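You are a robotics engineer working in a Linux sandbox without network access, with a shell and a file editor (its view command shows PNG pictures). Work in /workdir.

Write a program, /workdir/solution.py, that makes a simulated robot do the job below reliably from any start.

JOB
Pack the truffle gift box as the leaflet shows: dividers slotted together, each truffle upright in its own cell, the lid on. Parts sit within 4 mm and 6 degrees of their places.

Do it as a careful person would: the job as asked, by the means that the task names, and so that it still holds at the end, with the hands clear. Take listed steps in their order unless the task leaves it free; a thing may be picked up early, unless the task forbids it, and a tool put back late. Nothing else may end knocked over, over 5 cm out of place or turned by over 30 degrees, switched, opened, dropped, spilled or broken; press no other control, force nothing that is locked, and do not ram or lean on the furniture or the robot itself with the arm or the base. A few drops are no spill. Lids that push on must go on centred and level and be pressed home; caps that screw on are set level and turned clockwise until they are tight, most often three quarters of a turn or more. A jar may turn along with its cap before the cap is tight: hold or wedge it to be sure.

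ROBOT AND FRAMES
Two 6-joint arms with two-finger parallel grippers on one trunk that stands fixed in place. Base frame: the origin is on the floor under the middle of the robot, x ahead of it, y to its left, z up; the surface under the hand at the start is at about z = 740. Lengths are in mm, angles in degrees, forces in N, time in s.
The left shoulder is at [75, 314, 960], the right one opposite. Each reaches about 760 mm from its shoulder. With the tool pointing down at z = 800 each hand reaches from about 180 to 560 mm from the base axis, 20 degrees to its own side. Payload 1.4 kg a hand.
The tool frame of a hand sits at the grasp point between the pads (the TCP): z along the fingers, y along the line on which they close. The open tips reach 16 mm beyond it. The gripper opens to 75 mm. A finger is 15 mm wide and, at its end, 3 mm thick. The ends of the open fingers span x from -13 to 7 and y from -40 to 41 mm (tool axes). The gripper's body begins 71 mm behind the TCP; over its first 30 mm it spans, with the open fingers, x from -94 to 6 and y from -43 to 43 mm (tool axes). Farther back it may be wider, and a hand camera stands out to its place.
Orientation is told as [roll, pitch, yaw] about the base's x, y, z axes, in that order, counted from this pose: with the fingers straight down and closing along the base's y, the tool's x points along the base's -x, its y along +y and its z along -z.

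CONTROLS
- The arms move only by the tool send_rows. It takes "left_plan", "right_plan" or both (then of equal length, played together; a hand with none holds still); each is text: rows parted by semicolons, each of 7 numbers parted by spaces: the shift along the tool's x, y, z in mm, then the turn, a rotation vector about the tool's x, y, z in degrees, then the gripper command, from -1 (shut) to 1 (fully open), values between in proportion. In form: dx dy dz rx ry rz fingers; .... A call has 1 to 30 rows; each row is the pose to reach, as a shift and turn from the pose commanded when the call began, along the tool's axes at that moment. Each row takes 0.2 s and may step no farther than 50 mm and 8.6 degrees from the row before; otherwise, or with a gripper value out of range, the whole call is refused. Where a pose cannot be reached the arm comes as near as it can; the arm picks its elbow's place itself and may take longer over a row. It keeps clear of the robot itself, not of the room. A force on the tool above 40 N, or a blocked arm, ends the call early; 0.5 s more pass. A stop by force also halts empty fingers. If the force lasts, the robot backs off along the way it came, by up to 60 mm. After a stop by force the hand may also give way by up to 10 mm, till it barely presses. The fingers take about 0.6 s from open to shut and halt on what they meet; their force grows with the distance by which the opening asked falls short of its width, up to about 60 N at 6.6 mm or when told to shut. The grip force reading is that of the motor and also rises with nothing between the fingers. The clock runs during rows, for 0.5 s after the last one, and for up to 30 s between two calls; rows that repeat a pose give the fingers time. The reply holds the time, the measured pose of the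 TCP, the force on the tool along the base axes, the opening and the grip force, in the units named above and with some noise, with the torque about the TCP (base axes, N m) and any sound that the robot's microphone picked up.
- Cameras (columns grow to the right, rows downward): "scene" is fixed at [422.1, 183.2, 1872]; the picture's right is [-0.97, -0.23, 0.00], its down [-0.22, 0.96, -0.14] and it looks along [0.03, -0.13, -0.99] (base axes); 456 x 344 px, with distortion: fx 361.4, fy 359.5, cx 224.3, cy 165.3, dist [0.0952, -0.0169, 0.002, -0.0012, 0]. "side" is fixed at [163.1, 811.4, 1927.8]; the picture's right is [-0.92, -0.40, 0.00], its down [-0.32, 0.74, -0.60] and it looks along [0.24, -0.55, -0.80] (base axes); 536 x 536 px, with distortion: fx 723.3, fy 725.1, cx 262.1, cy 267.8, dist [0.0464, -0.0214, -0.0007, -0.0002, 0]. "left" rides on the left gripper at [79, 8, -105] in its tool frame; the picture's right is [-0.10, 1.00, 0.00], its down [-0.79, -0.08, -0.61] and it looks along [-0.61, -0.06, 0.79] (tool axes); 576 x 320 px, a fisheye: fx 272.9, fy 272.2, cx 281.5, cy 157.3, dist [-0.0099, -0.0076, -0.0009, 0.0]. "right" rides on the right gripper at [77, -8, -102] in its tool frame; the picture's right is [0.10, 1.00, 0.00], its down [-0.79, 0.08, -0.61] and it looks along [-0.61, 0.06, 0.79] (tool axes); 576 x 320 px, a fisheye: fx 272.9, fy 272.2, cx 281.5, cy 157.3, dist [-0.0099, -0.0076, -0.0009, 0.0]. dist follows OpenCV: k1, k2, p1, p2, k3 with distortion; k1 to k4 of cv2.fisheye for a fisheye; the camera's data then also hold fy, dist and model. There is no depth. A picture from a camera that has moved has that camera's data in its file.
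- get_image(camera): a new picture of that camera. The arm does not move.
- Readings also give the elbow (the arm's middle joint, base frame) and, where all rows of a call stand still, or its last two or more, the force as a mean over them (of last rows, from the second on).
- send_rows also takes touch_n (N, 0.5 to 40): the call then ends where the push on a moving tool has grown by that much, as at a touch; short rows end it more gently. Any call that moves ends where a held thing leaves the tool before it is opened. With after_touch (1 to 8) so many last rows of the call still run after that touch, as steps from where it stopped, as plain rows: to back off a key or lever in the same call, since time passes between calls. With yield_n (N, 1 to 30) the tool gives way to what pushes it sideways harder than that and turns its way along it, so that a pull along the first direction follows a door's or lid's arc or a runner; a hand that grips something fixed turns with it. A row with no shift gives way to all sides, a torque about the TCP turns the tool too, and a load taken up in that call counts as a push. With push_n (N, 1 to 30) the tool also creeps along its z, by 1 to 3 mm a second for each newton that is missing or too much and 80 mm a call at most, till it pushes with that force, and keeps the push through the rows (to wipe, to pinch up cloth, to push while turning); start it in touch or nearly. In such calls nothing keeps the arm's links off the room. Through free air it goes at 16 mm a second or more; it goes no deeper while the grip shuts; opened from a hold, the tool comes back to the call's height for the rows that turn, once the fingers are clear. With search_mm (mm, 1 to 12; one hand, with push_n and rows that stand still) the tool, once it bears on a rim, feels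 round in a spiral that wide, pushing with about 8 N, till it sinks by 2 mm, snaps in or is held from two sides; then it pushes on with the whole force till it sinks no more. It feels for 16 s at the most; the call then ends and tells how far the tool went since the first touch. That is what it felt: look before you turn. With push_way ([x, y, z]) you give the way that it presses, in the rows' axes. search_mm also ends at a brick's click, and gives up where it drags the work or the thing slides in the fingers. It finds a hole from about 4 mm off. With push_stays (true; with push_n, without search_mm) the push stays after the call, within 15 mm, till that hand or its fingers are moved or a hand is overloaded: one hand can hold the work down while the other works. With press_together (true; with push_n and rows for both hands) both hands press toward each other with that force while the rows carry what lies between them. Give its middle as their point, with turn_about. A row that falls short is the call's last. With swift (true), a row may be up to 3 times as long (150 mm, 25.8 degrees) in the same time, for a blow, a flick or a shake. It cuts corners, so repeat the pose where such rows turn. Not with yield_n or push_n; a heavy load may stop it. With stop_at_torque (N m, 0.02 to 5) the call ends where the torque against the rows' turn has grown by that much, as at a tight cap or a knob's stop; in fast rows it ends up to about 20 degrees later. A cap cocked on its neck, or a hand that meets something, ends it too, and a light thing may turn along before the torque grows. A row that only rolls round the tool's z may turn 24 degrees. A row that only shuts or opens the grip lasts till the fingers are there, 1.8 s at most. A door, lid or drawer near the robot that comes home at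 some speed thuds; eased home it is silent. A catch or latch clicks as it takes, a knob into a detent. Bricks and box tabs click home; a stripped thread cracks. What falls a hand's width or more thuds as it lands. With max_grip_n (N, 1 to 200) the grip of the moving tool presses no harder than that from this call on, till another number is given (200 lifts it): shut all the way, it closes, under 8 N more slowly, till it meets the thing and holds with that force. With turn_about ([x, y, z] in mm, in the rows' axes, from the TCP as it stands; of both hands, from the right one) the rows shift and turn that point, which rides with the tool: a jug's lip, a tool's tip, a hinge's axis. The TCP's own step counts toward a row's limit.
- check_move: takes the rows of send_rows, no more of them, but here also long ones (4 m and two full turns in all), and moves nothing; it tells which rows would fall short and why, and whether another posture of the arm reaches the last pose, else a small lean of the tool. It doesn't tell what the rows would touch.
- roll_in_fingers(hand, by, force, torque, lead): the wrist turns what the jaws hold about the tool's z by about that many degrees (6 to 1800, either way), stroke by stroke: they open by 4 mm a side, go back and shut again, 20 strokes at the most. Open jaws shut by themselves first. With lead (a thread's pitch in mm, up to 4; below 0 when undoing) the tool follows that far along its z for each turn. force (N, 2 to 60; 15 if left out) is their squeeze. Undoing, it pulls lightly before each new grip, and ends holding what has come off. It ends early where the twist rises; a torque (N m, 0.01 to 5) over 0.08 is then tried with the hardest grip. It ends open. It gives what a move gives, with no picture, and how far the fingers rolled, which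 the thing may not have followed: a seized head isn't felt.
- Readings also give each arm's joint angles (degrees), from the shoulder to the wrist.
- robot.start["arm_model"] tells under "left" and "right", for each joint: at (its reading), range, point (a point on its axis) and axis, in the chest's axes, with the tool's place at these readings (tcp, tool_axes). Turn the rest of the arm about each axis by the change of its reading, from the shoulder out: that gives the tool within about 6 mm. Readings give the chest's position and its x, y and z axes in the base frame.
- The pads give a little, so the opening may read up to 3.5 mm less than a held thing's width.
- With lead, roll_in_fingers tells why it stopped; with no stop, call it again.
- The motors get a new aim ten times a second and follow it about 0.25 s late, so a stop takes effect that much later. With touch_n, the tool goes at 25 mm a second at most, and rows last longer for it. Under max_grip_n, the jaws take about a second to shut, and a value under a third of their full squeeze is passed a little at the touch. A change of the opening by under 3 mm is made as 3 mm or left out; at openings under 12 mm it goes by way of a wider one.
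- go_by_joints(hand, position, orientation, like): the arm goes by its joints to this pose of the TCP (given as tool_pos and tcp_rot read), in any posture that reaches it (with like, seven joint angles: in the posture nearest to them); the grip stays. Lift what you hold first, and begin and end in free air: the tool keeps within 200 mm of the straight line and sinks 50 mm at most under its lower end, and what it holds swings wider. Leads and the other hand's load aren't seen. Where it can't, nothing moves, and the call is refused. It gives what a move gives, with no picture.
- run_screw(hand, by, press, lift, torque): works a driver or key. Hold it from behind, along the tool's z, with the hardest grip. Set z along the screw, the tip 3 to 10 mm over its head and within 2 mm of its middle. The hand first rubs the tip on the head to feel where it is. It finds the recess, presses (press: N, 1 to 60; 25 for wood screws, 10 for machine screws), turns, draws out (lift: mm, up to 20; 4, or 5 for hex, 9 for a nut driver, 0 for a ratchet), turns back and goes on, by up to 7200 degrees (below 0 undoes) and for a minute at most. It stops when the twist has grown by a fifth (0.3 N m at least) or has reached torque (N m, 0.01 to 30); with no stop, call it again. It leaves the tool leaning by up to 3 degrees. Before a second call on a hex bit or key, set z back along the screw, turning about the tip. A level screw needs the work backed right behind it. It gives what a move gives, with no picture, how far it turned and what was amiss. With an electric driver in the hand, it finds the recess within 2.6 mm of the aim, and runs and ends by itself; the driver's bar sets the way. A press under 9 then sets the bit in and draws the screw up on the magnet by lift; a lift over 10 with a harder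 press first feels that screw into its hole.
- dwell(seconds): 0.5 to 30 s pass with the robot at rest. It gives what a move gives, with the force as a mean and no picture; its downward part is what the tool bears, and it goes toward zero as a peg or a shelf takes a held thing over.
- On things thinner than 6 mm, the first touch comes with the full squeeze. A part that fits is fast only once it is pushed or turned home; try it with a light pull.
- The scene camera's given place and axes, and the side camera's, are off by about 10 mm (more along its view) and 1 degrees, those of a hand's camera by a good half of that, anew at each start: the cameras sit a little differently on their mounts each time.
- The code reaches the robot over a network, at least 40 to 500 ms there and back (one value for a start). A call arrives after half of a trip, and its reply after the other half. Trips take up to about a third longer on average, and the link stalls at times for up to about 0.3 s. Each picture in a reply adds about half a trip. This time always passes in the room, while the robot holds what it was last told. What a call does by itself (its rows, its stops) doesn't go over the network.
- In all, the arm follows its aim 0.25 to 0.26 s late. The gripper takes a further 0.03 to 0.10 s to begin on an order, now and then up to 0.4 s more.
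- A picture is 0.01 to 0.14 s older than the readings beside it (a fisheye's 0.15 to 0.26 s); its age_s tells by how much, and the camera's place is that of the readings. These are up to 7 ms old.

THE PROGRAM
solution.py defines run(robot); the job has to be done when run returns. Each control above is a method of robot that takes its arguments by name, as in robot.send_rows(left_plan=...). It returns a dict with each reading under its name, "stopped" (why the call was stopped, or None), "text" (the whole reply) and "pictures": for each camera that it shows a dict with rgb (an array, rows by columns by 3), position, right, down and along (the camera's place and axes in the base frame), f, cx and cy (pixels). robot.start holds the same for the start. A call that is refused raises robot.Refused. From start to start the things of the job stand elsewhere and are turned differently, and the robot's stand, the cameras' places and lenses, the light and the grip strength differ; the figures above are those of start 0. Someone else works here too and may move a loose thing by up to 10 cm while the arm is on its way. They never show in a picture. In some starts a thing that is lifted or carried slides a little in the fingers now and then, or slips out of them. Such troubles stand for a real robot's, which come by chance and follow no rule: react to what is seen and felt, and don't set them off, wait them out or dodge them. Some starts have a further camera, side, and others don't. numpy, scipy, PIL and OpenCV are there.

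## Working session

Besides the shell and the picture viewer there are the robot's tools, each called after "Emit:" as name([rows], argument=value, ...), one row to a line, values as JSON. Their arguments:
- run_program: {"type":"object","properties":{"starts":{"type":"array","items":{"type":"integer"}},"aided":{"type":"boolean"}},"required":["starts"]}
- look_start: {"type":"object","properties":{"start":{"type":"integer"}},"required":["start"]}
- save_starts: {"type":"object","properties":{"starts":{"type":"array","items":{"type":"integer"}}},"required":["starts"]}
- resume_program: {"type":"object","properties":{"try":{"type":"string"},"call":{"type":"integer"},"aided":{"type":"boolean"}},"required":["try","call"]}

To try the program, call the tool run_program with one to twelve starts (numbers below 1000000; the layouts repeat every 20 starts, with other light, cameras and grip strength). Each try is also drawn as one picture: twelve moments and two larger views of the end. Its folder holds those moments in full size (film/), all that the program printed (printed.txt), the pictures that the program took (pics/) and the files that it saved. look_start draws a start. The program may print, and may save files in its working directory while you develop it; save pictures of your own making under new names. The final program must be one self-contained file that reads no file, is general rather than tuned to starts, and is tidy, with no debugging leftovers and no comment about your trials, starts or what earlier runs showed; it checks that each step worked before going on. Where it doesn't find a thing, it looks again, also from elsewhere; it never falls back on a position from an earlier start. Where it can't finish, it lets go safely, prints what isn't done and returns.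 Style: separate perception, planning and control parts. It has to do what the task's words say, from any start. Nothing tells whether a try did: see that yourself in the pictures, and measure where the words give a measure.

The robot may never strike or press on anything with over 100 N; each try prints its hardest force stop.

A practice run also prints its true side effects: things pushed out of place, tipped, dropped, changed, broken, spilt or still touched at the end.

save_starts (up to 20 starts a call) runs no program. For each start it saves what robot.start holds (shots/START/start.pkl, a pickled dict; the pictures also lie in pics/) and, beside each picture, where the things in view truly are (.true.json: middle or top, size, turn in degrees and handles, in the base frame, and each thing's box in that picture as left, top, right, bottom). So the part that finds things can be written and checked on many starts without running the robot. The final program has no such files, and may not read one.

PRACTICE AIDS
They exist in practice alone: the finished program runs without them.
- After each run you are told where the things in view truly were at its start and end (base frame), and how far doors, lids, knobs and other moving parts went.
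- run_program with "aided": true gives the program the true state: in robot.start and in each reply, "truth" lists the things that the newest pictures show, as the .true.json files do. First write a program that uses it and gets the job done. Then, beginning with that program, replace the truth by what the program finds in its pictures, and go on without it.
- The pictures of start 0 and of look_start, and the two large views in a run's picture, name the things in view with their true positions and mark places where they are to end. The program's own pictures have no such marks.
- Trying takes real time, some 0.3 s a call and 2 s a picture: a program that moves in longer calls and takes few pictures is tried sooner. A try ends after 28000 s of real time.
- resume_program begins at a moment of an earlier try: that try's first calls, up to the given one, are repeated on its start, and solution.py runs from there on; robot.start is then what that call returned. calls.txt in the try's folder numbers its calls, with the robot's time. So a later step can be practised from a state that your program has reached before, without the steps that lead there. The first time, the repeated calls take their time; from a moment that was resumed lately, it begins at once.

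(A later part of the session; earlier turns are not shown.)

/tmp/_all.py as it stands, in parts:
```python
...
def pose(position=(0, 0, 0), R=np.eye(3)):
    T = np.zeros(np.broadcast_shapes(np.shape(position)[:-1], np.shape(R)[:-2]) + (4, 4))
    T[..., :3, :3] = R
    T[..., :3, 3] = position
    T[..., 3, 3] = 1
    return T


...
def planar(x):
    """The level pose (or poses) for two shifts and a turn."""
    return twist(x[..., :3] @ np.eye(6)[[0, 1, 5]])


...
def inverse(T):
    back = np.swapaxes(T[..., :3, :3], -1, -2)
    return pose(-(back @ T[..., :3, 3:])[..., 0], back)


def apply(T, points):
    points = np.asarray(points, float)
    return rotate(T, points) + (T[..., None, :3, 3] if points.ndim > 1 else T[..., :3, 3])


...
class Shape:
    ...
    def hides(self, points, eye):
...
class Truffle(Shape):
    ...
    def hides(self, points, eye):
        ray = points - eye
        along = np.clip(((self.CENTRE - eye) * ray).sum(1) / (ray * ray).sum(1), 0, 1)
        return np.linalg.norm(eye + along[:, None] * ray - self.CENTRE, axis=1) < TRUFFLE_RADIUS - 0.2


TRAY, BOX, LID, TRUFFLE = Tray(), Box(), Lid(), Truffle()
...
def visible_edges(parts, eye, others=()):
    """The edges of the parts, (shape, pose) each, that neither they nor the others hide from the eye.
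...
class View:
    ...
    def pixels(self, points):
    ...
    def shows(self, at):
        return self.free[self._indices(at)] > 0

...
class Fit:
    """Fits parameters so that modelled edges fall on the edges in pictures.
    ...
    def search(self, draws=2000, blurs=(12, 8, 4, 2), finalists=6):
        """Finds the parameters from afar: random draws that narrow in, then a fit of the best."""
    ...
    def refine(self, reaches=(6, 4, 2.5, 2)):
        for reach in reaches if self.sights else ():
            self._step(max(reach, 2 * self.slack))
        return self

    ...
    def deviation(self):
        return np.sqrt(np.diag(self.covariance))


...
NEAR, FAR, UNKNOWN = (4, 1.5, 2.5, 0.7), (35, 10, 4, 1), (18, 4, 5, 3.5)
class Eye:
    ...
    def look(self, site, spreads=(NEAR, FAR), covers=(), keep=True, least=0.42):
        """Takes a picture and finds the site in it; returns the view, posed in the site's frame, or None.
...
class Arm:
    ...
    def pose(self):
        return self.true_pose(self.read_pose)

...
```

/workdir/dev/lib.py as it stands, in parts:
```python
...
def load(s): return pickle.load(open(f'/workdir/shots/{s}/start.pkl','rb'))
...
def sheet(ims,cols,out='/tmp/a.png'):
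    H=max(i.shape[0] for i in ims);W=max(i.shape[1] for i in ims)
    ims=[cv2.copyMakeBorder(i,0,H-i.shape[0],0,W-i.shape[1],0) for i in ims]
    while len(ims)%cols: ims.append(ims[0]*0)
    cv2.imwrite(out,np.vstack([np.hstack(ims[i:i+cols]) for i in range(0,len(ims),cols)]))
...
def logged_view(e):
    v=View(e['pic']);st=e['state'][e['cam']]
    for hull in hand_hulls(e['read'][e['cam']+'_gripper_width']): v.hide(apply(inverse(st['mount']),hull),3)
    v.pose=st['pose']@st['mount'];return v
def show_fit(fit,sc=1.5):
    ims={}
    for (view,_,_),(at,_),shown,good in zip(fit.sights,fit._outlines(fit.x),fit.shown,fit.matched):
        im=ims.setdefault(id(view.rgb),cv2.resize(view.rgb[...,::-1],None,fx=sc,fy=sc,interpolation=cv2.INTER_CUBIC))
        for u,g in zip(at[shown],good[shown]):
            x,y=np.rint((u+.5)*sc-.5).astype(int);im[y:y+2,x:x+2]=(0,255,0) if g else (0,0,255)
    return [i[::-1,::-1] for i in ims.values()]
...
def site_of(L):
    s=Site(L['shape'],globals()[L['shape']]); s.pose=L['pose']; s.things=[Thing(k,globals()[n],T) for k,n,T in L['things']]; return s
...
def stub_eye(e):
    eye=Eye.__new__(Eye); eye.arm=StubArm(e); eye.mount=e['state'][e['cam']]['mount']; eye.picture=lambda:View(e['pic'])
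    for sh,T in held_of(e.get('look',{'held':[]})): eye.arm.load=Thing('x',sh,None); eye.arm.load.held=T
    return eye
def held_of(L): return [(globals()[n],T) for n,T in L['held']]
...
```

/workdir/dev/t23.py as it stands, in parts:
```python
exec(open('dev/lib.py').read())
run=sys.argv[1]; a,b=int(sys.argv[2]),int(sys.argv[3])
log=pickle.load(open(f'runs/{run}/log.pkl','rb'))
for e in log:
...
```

View /tmp/a.png

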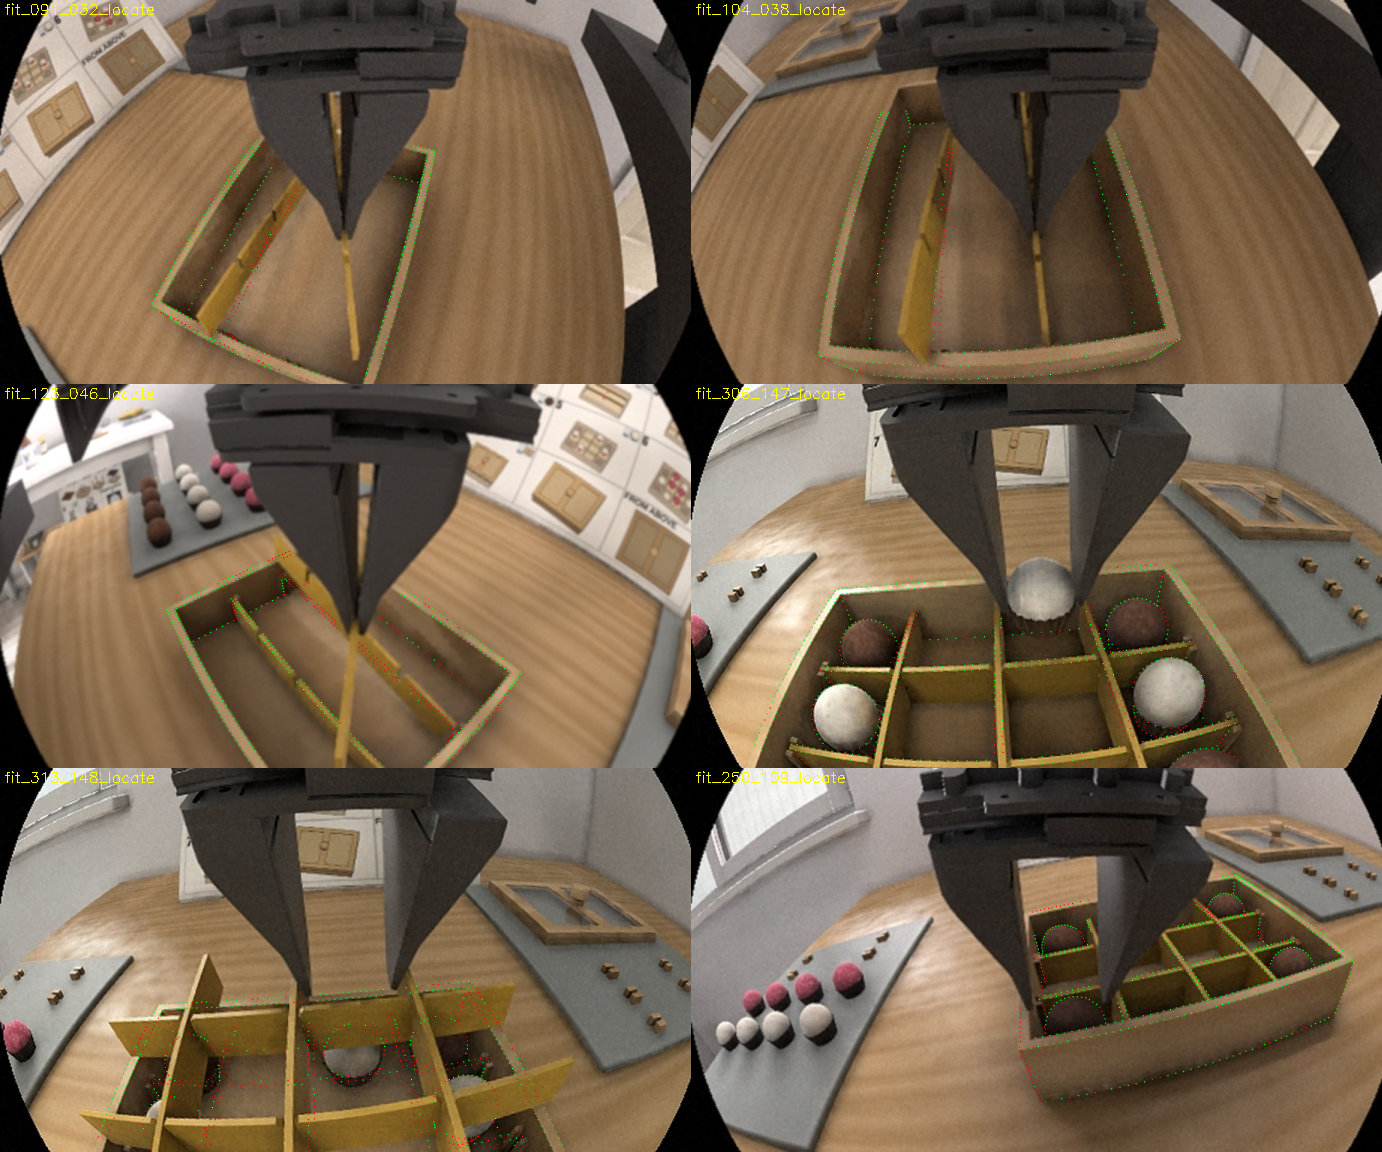

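```bash
cd /workdir; cat > /tmp/q.py <<'EOF'
exec(open('dev/lib.py').read())
ims=[]
for run,ns in (('025_start110',(23,25,32,34,36,41)),('025_start112',(23,25,34,36,306))):
  log=pickle.load(open(f'runs/{run}/log.pkl','rb'))
  for e in log:
    if e.get('look') and e['look']['shape']=='BOX' and e['look']['result'] is not None and (e['n']<44 or e['n'] in ns):
        v=logged_view(e); v.pose=e['look']['result']
        for sx in (1,-1):
            for sy in (1,-1):
                p=np.array([sx*82,sy*21,24.]); eye=v.pose[:3,3]; d=np.linalg.norm(p-eye)
                if BOX.hides(p[None]-(sx*2,0,6),eye)[0]: continue
                u=v.pixels(apply(inverse(v.pose),p))
                if v.shows(u) and 25<u[0]<550 and 25<u[1]<295:
                    x,y=u.round().astype(int); im=cv2.resize(v.rgb[y-22:y+22,x-22:x+22,::-1],None,fx=6,fy=6,interpolation=cv2.INTER_CUBIC)[::-1,::-1].copy()
                    im=np.clip((im.astype(float)-im.mean())*2+128,0,255).astype(np.uint8)
                    cv2.putText(im,'%d d%.0f'%(e['n'],d),(3,14),0,.5,(0,255,255)); ims.append((d,im))
ims=[i for d,i in sorted(ims,key=lambda t:t[0])[:10]]
sheet(ims,5)
EOF
python /tmp/q.py
```

```text
(no output)
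```

View /tmp/a.png

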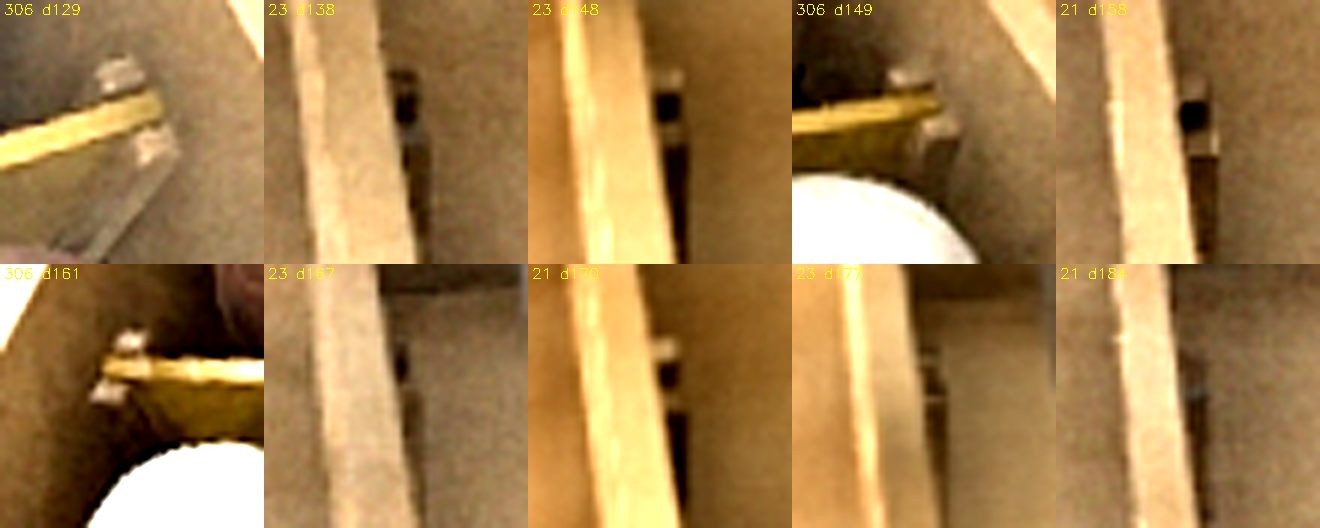

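```bash
cd /workdir; cat > dev/t24.py <<'EOF'
exec(open('dev/lib.py').read())
import re
for run in sorted(glob.glob('runs/02[45]*')):
  log=pickle.load(open(f'{run}/log.pkl','rb'))
  N=[l.split(None,3) for l in open(run+'/notes.txt')]
  off={int(l[0]):np.array(re.search(r'\[(.*?)\]',l[3]).group(1).split(),float) for l in N if l[2]=='offset'}
  mv={int(l[0]):[np.array(s.split(),float) for s in re.findall(r'\[(.*?)\]',l[3])[:3]] for l in N if l[2]=='move'}
  print(run)
  for e in log:
    L=e.get('look')
    if L and e['n'] in off and L['held'] and L['held'][0][0]=='LONG_DIVIDER' and abs(off[e['n']][2])<3 and e['n']+1 in mv and e['n']-1 in mv and mv[e['n']+1][0][2]<mv[e['n']-1][0][2]-7:
        v=logged_view(e); mount=e['state'][e['cam']]['mount']; sh,held=held_of(L)[0]; start=inverse(mount)@held
        ed=visible_edges([(sh,np.eye(4))],inverse(start)[:3,3])
        f=Fit([(v.golden,ed,lambda x:start@planar(x))],(0.01,1,1),slack=1.3).refine((3,2,2))
        o=off[e['n']]; a,b=mv[e['n']-1],mv[e['n']+1]; d=b[0]-a[0]
        print('  %3d off %5.2f yaw %5.2f | inhand y %5.2f yaw %5.2f (sup %.2f n %d dev %s) | descent dx %5.2f dz %5.1f dyaw %5.2f F %4.1f'%(e['n'],o[1],o[5],f.x[1],f.x[2],f.support,f.shown[0].sum(),f.deviation[1:].round(2),d[0],d[2],b[1][5]-a[1][5],b[2][2]))
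EOF
python dev/t24.py
```

```text
runs/024_start0
   80 off -0.38 yaw -0.26 | inhand y -0.47 yaw -0.18 (sup 0.81 n 37 dev [0.49 0.42]) | descent dx -0.07 dz -13.4 dyaw -0.09 F  1.9
  104 off -0.71 yaw -0.23 | inhand y -0.41 yaw -0.15 (sup 0.89 n 38 dev [0.4  0.36]) | descent dx  0.29 dz -13.1 dyaw  0.00 F  1.7
runs/024_start1
   80 off -0.56 yaw -0.33 | inhand y -0.13 yaw -0.15 (sup 0.85 n 39 dev [0.39 0.38]) | descent dx  0.21 dz -14.2 dyaw  0.10 F  1.3
  115 off -0.11 yaw  0.24 | inhand y  0.03 yaw  0.08 (sup 0.78 n 37 dev [0.46 0.42]) | descent dx  0.39 dz -11.5 dyaw -0.20 F  2.0
runs/024_start2
   78 off -0.39 yaw -0.40 | inhand y -0.41 yaw -0.21 (sup 0.78 n 37 dev [0.44 0.39]) | descent dx  0.10 dz -11.6 dyaw -0.10 F  1.0
  103 off -0.33 yaw -0.42 | inhand y -0.16 yaw  0.02 (sup 0.76 n 37 dev [0.4  0.36]) | descent dx -0.20 dz -13.6 dyaw  0.00 F  1.2
runs/024_start3
   77 off -1.00 yaw -0.07 | inhand y -0.26 yaw -0.26 (sup 0.82 n 38 dev [0.42 0.41]) | descent dx  0.40 dz -11.5 dyaw  0.00 F  0.8
  109 off -0.52 yaw -0.00 | inhand y  0.00 yaw  0.03 (sup 0.84 n 38 dev [0.4  0.39]) | descent dx  0.30 dz -12.5 dyaw -0.10 F  0.8
runs/025_start104
   81 off -0.46 yaw -0.31 | inhand y -0.37 yaw -0.15 (sup 0.95 n 38 dev [0.39 0.35]) | descent dx  0.10 dz -12.9 dyaw  0.01 F  1.4
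  116 off -0.28 yaw -0.04 | inhand y -0.13 yaw -0.06 (sup 1.00 n 37 dev [0.4  0.37]) | descent dx -0.20 dz -13.8 dyaw -0.10 F  0.9
runs/025_start105
   77 off -0.81 yaw -0.07 | inhand y  0.10 yaw  0.25 (sup 0.82 n 38 dev [0.43 0.4 ]) | descent dx  0.10 dz -11.1 dyaw -0.11 F  1.5
  103 off -0.16 yaw -0.05 | inhand y  0.17 yaw  0.36 (sup 0.89 n 37 dev [0.41 0.38]) | descent dx -0.10 dz -12.6 dyaw -0.10 F  1.2
runs/025_start106
   78 off -0.74 yaw -0.05 | inhand y -0.21 yaw -0.07 (sup 0.97 n 36 dev [0.39 0.35]) | descent dx  0.20 dz -12.9 dyaw  0.00 F  0.2
  146 off -0.59 yaw -0.35 | inhand y -0.38 yaw -0.22 (sup 0.85 n 39 dev [0.35 0.33]) | descent dx  1.22 dz -16.1 dyaw  0.09 F  1.1
runs/025_start107
   80 off  0.45 yaw -0.00 | inhand y -0.64 yaw -0.09 (sup 0.65 n 37 dev [0.54 0.46]) | descent dx  0.20 dz -13.3 dyaw  0.00 F  0.4
  106 off -0.32 yaw  0.22 | inhand y -0.57 yaw -0.06 (sup 0.86 n 37 dev [0.45 0.4 ]) | descent dx -0.20 dz -13.6 dyaw -0.11 F  1.1
runs/025_start109
   75 off -0.41 yaw  0.39 | inhand y -1.12 yaw  0.12 (sup 0.96 n 45 dev [0.31 0.33]) | descent dx  0.79 dz -13.0 dyaw -0.08 F  1.2
  101 off -0.21 yaw  0.04 | inhand y -0.32 yaw -0.16 (sup 1.00 n 38 dev [0.4  0.37]) | descent dx  0.20 dz -16.0 dyaw -0.31 F  1.7
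runs/025_start110
   81 off -0.62 yaw -0.31 | inhand y -0.37 yaw -0.23 (sup 0.88 n 41 dev [0.34 0.32]) | descent dx  1.10 dz  -9.6 dyaw  0.00 F  6.5
   95 off  0.27 yaw -0.21 | inhand y -0.35 yaw -0.23 (sup 1.00 n 40 dev [0.36 0.34]) | descent dx  0.59 dz -11.1 dyaw -0.11 F  5.5
runs/025_start111
   78 off -0.59 yaw -0.17 | inhand y -0.32 yaw -0.00 (sup 0.97 n 37 dev [0.42 0.37]) | descent dx  0.30 dz -13.7 dyaw -0.10 F  1.7
  102 off -0.35 yaw  0.13 | inhand y -0.35 yaw -0.21 (sup 0.86 n 37 dev [0.43 0.38]) | descent dx  0.00 dz -13.0 dyaw -0.10 F  0.7
runs/025_start112
   79 off -0.36 yaw  0.04 | inhand y -0.09 yaw  0.01 (sup 0.74 n 38 dev [0.39 0.36]) | descent dx -0.70 dz -11.9 dyaw  0.00 F  1.7
  102 off -0.79 yaw -0.00 | inhand y -0.00 yaw  0.15 (sup 0.97 n 39 dev [0.36 0.33]) | descent dx -0.30 dz -12.4 dyaw  0.00 F  1.9
```

```bash
cd /workdir; cat > /tmp/q.py <<'EOF'
import re,glob,numpy as np
np.set_printoptions(precision=1,suppress=True,linewidth=170)
rows={}
for r in sorted(glob.glob('runs/02[45]*')):
    for l in open(r+'/notes.txt'):
        p=l.split()
        if p[2]=='TROUBLE': break
        if p[2]=='locate':
            x=np.array(re.search(r'\[(.*?)\]',l).group(1).split(),float); name='tray' if 'tray' in p else p[4]; s=float(p[6 if name=='tray' else 5])
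            if int(p[0])>(44 if name=='box' else 50): rows.setdefault((name,p[3]),[]).append((s,np.hypot(*x[:2]),abs(x[2]),abs(x[3]),np.hypot(*x[4:])))
        if p[2]=='move':
            a=[np.array(s.split(),float) for s in re.findall(r'\[(.*?)\]',l)]
            if abs(a[1][2])<3.5 and np.linalg.norm(a[1][:3])<6: rows.setdefault(('move',''),[]).append((abs(a[2][2]),np.linalg.norm(a[1][3:]),np.hypot(*a[2][:2]),0,0))
for k,v in rows.items():
    v=np.array(v); print(k,len(v),'sup pct',np.percentile(v[:,0],(0,1,5,50,99,100)).round(2).tolist()); print(np.percentile(v[:,1:],(50,95,99,100),axis=0).T)
EOF
python /tmp/q.py
cat > dev/t25.py <<'EOF'
exec(open('dev/lib.py').read())
import time
def note(tag,*a,fit=None):
    if tag=='locate': print('   ',*[np.round(v,2) if not isinstance(v,str) else v for v in a]); FITS.append(fit)
FITS=[]
for run,n,sp in (('025_start109',69,[(NEAR,),(FAR,)]),('025_start109',123,[(FAR,)]),('025_start106',85,[(NEAR,),((4,1.5,1.2,0.3),)]),('025_start104',None,[])):
    log=pickle.load(open(f'runs/{run}/log.pkl','rb'))
    for e in log:
        if e['n']==n:
            for s in sp:
                print(run,n,s); t=time.time(); stub_eye(e).look(site_of(e['look']),s); print('    %.1fs'%(time.time()-t))
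sheet([show_fit(f,1.1)[0] for f in FITS],2)
EOF
python dev/t25.py; grep "locate left box 0.[45]" runs/025_start104/notes.txt
```

```text
('move', '') 2159 sup pct [0.0, 0.0, 0.1, 1.0, 3.94, 10.4]
[[0.3 0.8 1.1 1.8]
 [1.8 6.  7.8 9.9]
 [0.  0.  0.  0. ]
 [0.  0.  0.  0. ]]
('tray', 'left') 307 sup pct [0.38, 0.83, 0.85, 0.94, 1.0, 1.0]
[[ 1.   5.3  9.3 17.2]
 [ 0.1  1.   1.8  3.3]
 [ 0.3  2.1  4.7 10.2]
 [ 0.1  0.6  1.2  2.4]]
('box', 'left') 443 sup pct [0.38, 0.66, 0.72, 0.84, 0.95, 0.97]
[[ 0.8  3.6 12.2 28.2]
 [ 0.1  0.6  1.3 24.7]
 [ 0.6  2.4  4.1  7.5]
 [ 0.2  0.9  1.4  2.1]]
('tray', 'right') 86 sup pct [0.72, 0.75, 0.8, 0.93, 1.0, 1.0]
[[ 1.3 20.4 32.1 36.7]
 [ 0.1  0.7  1.4  1.6]
 [ 1.   2.3  2.9  3.5]
 [ 0.4  0.7  0.8  0.9]]
('box', 'right') 184 sup pct [0.69, 0.7, 0.71, 0.89, 0.95, 0.95]
[[ 0.9  3.1 13.7 30.2]
 [ 0.1  0.5  0.9  1.3]
 [ 0.7  1.8  4.5  4.7]
 [ 0.1  0.4  0.6  0.8]]
('lid', 'right') 12 sup pct [0.9, 0.9, 0.9, 0.92, 0.99, 0.99]
[[ 2.1 25.4 31.2 32.6]
 [ 0.2  1.   1.4  1.5]
 [ 0.9  5.3  5.6  5.7]
 [ 0.3  1.   1.1  1.1]]
025_start109 69 ((4, 1.5, 2.5, 0.7),)
    left BOX 0.69 [20.04  0.78 -0.36 -0.47  1.59 -0.26]
    0.3s
025_start109 69 ((35, 10, 4, 1),)
    left BOX 0.96 [28.38 -0.16 -0.77  0.26 -0.25 -0.11]
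    0.6s
025_start109 123 ((35, 10, 4, 1),)
    right BOX 0.72 [-30.26  -0.76   0.66   0.26  -0.06   0.36]
    0.6s
025_start106 85 ((4, 1.5, 2.5, 0.7),)
    left TRAY 0.93 [-9.13  0.61  0.18  9.92  0.03 -2.38]
    0.5s
025_start106 85 ((4, 1.5, 1.2, 0.3),)
    left TRAY 0.87 [-10.06   0.98   0.27   5.96   0.04  -1.32]
    0.6s
 498 1283 locate left box 0.44 [-0.11 -0.18 -0.03 -0.01  0.    0.01]
```

View /tmp/a.png

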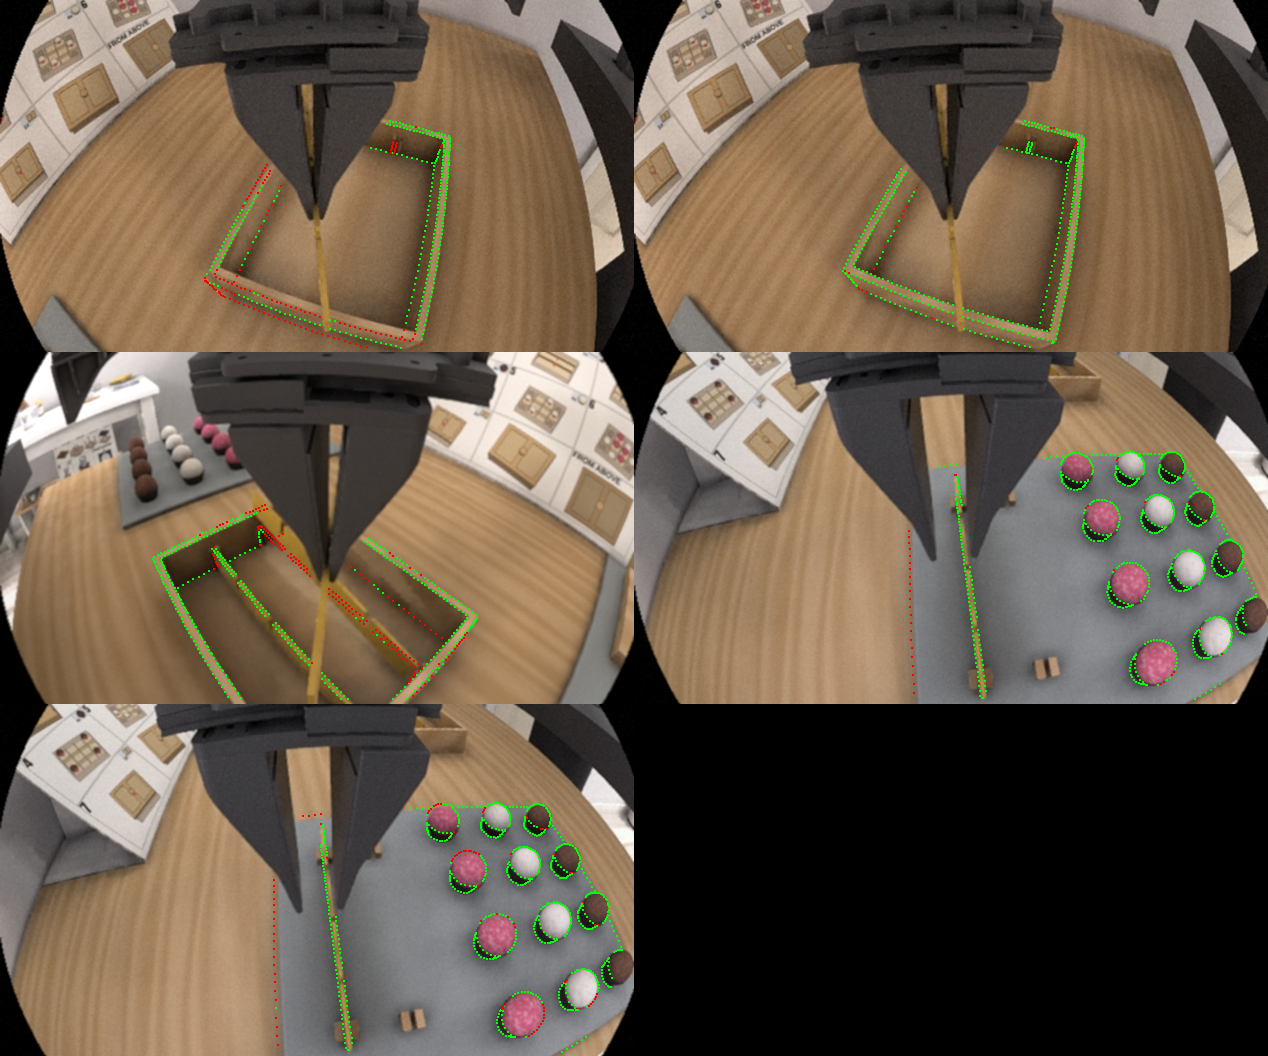

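```bash
cd /workdir; ls; wc -l src/*.py; cat src/10_geom.py src/55_plan.py
```

```text
dev
notes.txt
old
pics
runs
shots
solution.py
src
start0
  111 src/10_geom.py
   38 src/20_kin.py
  247 src/25_shapes.py
  172 src/30_view.py
  112 src/35_fit.py
   49 src/40_find.py
  180 src/45_eye.py
   95 src/50_survey.py
  110 src/55_plan.py
  164 src/60_arm.py
  356 src/70_skills.py
  174 src/80_job.py
 1808 total
import copy
from contextlib import suppress
from functools import cached_property

import cv2
import numpy as np
from scipy.optimize import least_squares
from scipy.spatial.transform import Rotation


# ======================================================================
# Geometry: poses are 4 x 4 matrices, lengths mm, angles degrees
# ======================================================================

FINGERS_DOWN = np.diag([-1.0, 1.0, -1.0])
JOINT_AXES = np.eye(3)[[2, 1, 1, 1, 0, 2]]


def rot(vector):
    vector = np.radians(vector)
    return Rotation.from_rotvec(vector.reshape(-1, 3)).as_matrix().reshape(vector.shape + (3,))


def rot_vector(R):
    return np.degrees(Rotation.from_matrix(R).as_rotvec())


def pose(position=(0, 0, 0), R=np.eye(3)):
    T = np.zeros(np.broadcast_shapes(np.shape(position)[:-1], np.shape(R)[:-2]) + (4, 4))
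    T[..., :3, :3] = R
    T[..., :3, 3] = position
    T[..., 3, 3] = 1
    return T


def shift(x=0.0, y=0.0, z=0.0):
    return pose((x, y, z))


def turn(x=0.0, y=0.0, z=0.0):
    return pose(R=rot([x, y, z]))


def twist(x):
    """The pose (or poses) for a shift and a rotation vector, six numbers in all."""
    return pose(x[..., :3], rot(x[..., 3:6]))


def planar(x):
    """The level pose (or poses) for two shifts and a turn."""
    return twist(x[..., :3] @ np.eye(6)[[0, 1, 5]])


def untwist(T):
    return np.concatenate([T[:3, 3], rot_vector(T[:3, :3])])


def inverse(T):
    back = np.swapaxes(T[..., :3, :3], -1, -2)
    return pose(-(back @ T[..., :3, 3:])[..., 0], back)


def apply(T, points):
    points = np.asarray(points, float)
    return rotate(T, points) + (T[..., None, :3, 3] if points.ndim > 1 else T[..., :3, 3])


def difference(a, b):
    """The shift and the rotation vector that lead from pose b to pose a, along their parent's axes."""
    return np.concatenate([a[:3, 3] - b[:3, 3], rot_vector(a[:3, :3] @ b[:3, :3].T)])


def displaced(T, change):
    return pose(T[:3, 3] + change[..., :3], rot(change[..., 3:]) @ T[:3, :3])


def rotate(T, vectors):
    return vectors @ np.swapaxes(T[..., :3, :3], -1, -2)


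def unit(v):
    return v / np.maximum(np.linalg.norm(v, axis=-1, keepdims=True), 1e-9)


def wrap(angle, period=360.0):
    return (angle + period / 2) % period - period / 2


def heading(T):
    """The direction of the pose's x axis on the table."""
    return np.degrees(np.arctan2(T[1, 0], T[0, 0]))


def tilt(T):
    """The angle between the pose's z axis and the vertical."""
    return np.degrees(np.arccos(np.clip(T[2, 2], -1, 1)))


def flat_pose(x, y, z, yaw):
    return pose((x, y, z), rot([0, 0, yaw]))


def tool_pose(position, yaw=0.0, pitch=0.0, roll=0.0):
    """A tool pose whose camera looks along yaw.

    Pitch leans the fingertips away from the camera, roll to its left.
    """
    R = rot([0, 0, yaw]) @ rot([0, -pitch, 0]) @ rot([roll, 0, 0])
    return pose(position, R @ FINGERS_DOWN)




# ======================================================================
# Planning
# ======================================================================

WORK_PLACE = (400.0, 10.0)
TOLERANCE = 2.8                               # a truffle that is seen farther off is set anew
CLEAR = BOX_SIZE[2] + 26                      # a carried card's foot above the table
IN_CELL = 2 * TRUFFLE_RADIUS + 2.5             # an opening that frees a truffle and still fits a cell
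IN_PLANE = np.array([1, 0, 1, 0, 1, 0])        # how a card can move between the pads
WINDOW = (RIB_TOP + BOX_SIZE[2]) / 2          # between the dividers' tops and the box's rim


def parking_pose(side):
    return tool_pose((280, 310 * side, TABLE_Z + 130))


def at_work_place(box):
    return np.hypot(*(box.pose[:2, 3] - WORK_PLACE)) < 50 and abs(wrap(heading(box.pose) - 90, 180)) < 20


def bearing(arm, T):
    x, y = T[:2, 3] - arm.chain.root[:2]
    return np.degrees(np.arctan2(y, x))


def facing(T, direction):
    """The pose of a thing that is alike end for end, with its x axis as near to the direction as can be."""
    return T @ turn(z=180) if abs(wrap(heading(T) - direction)) > 90 else T


def facing_on(site, place, direction):
    return inverse(site.pose) @ facing(site.pose @ place, direction)


def tips_at(point, yaw=0.0, pitch=0.0, roll=0.0):
    """The tool pose that has its fingertips at the point."""
    return tool_pose(point, yaw, pitch, roll) @ shift(z=-FINGERTIP)


def least_lean(arm, make, most=45):
    """Of the poses make(angle), that with the least angle which the arm reaches."""
    return next((make(angle) for angle in range(0, most, 2) if arm.reaches(make(angle))), make(most))


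def viewpoint(arm, site, ahead, aside, height, yaw=0.0, pitch=10.0):
    """A tool pose near the site, told as the arm faces it."""
    frame = flat_pose(*site.pose[:2, 3], TABLE_Z, bearing(arm, site.pose))
    return least_lean(arm, lambda more: frame @ tool_pose((ahead, aside, height), yaw, pitch + more))


def watching_pose(arm, box):
    """Beside the box, clear of the other hand."""
    x, y = box.pose[:2, 3]
    return tool_pose((x - 10, y + 185 * arm.side, TABLE_Z + 125), -25 * arm.side, 16)


def wall_grip(arm, end, depth):
    """The tool pose that pinches the box's wall at this end, in that end's frame."""
    wall = (BOX_SIZE[0] - BOX_WALL / 2, 0, BOX_SIZE[2] - depth)
    return inverse(end) @ least_lean(arm, lambda pitch: end @ tips_at(wall, -90 * arm.side, 18 + pitch))


def card_grip(card, along=0.0, depth=9.0, pitch=0.0, roll=0.0):
    """The tool pose whose fingers straddle a standing card's top."""
    return card @ shift(along, 0, CARD_HEIGHT - depth / 2) @ tips_at((0, 0, 0), 0, pitch, roll) @ shift(z=depth / 2)


def card_pinch(shape):
    """How a card is held, in its own frame; the end next to the camera stays in view."""
    return card_grip(np.eye(4), -24) if shape is LONG_DIVIDER else card_grip(np.eye(4), pitch=12)


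def card_rest(shape, place):
    """Where a card can be stood askew in the box, to make it level in the fingers."""
    if shape is LONG_DIVIDER:
        return place @ turn(z=24)
    way = 1 if place[:2, 3] @ place[:2, 1] < 1 else -1
    return flat_pose(0, 0, BOX_WALL + CARD_HEIGHT, heading(place) + 45 * way)


def centred(held, point):
    """A thing's pose in the tool frame once the fingers have shut on this point of it."""
    return shift(y=-apply(held, point)[1]) @ held


def at_height(T, z):
    return shift(z=z - T[2, 3]) @ T


def truffle_grip(cell):
    """How a truffle is held for this cell, in its own frame: the hand leans clear of the walls."""
    u, v = cell[:2, 3]
    corner = abs(u) > CELL and abs(v) > CELL / 2
    return tips_at(Truffle.CENTRE, pitch=20, roll=9 * np.sign(cell[:2, 3] @ cell[:2, 1]) * corner) @ shift(z=2.5)


def knob_grip(lid, pitch):
    return lid @ tips_at((0, 0, (KNOB_FOOT + KNOB_TOP) / 2), -90, pitch) @ shift(z=9)


def leaflet():
    """The parts in their order, as (kind, place in the box's frame)."""
    cells = {"carob": [(1.5, 1), (-1.5, 1), (1.5, -1), (-1.5, -1)],
             "coconut": [(1.5, 0), (-1.5, 0), (0.5, 1), (-0.5, -1)],
             "raspberry": [(0.5, 0), (-0.5, 0), (-0.5, 1), (0.5, -1)]}
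    return ([("long divider", flat_pose(0, v * CELL, BOX_WALL, 0)) for v in (0.5, -0.5)]
            + [("short divider", flat_pose(u * CELL, 0, BOX_WALL, 90)) for u in (0, 1, -1)]
            + [(kind, flat_pose(u * CELL, v * CELL, BOX_WALL, 90 if v else 0)) for kind in FLAVOURS for u, v in cells[kind]])
```

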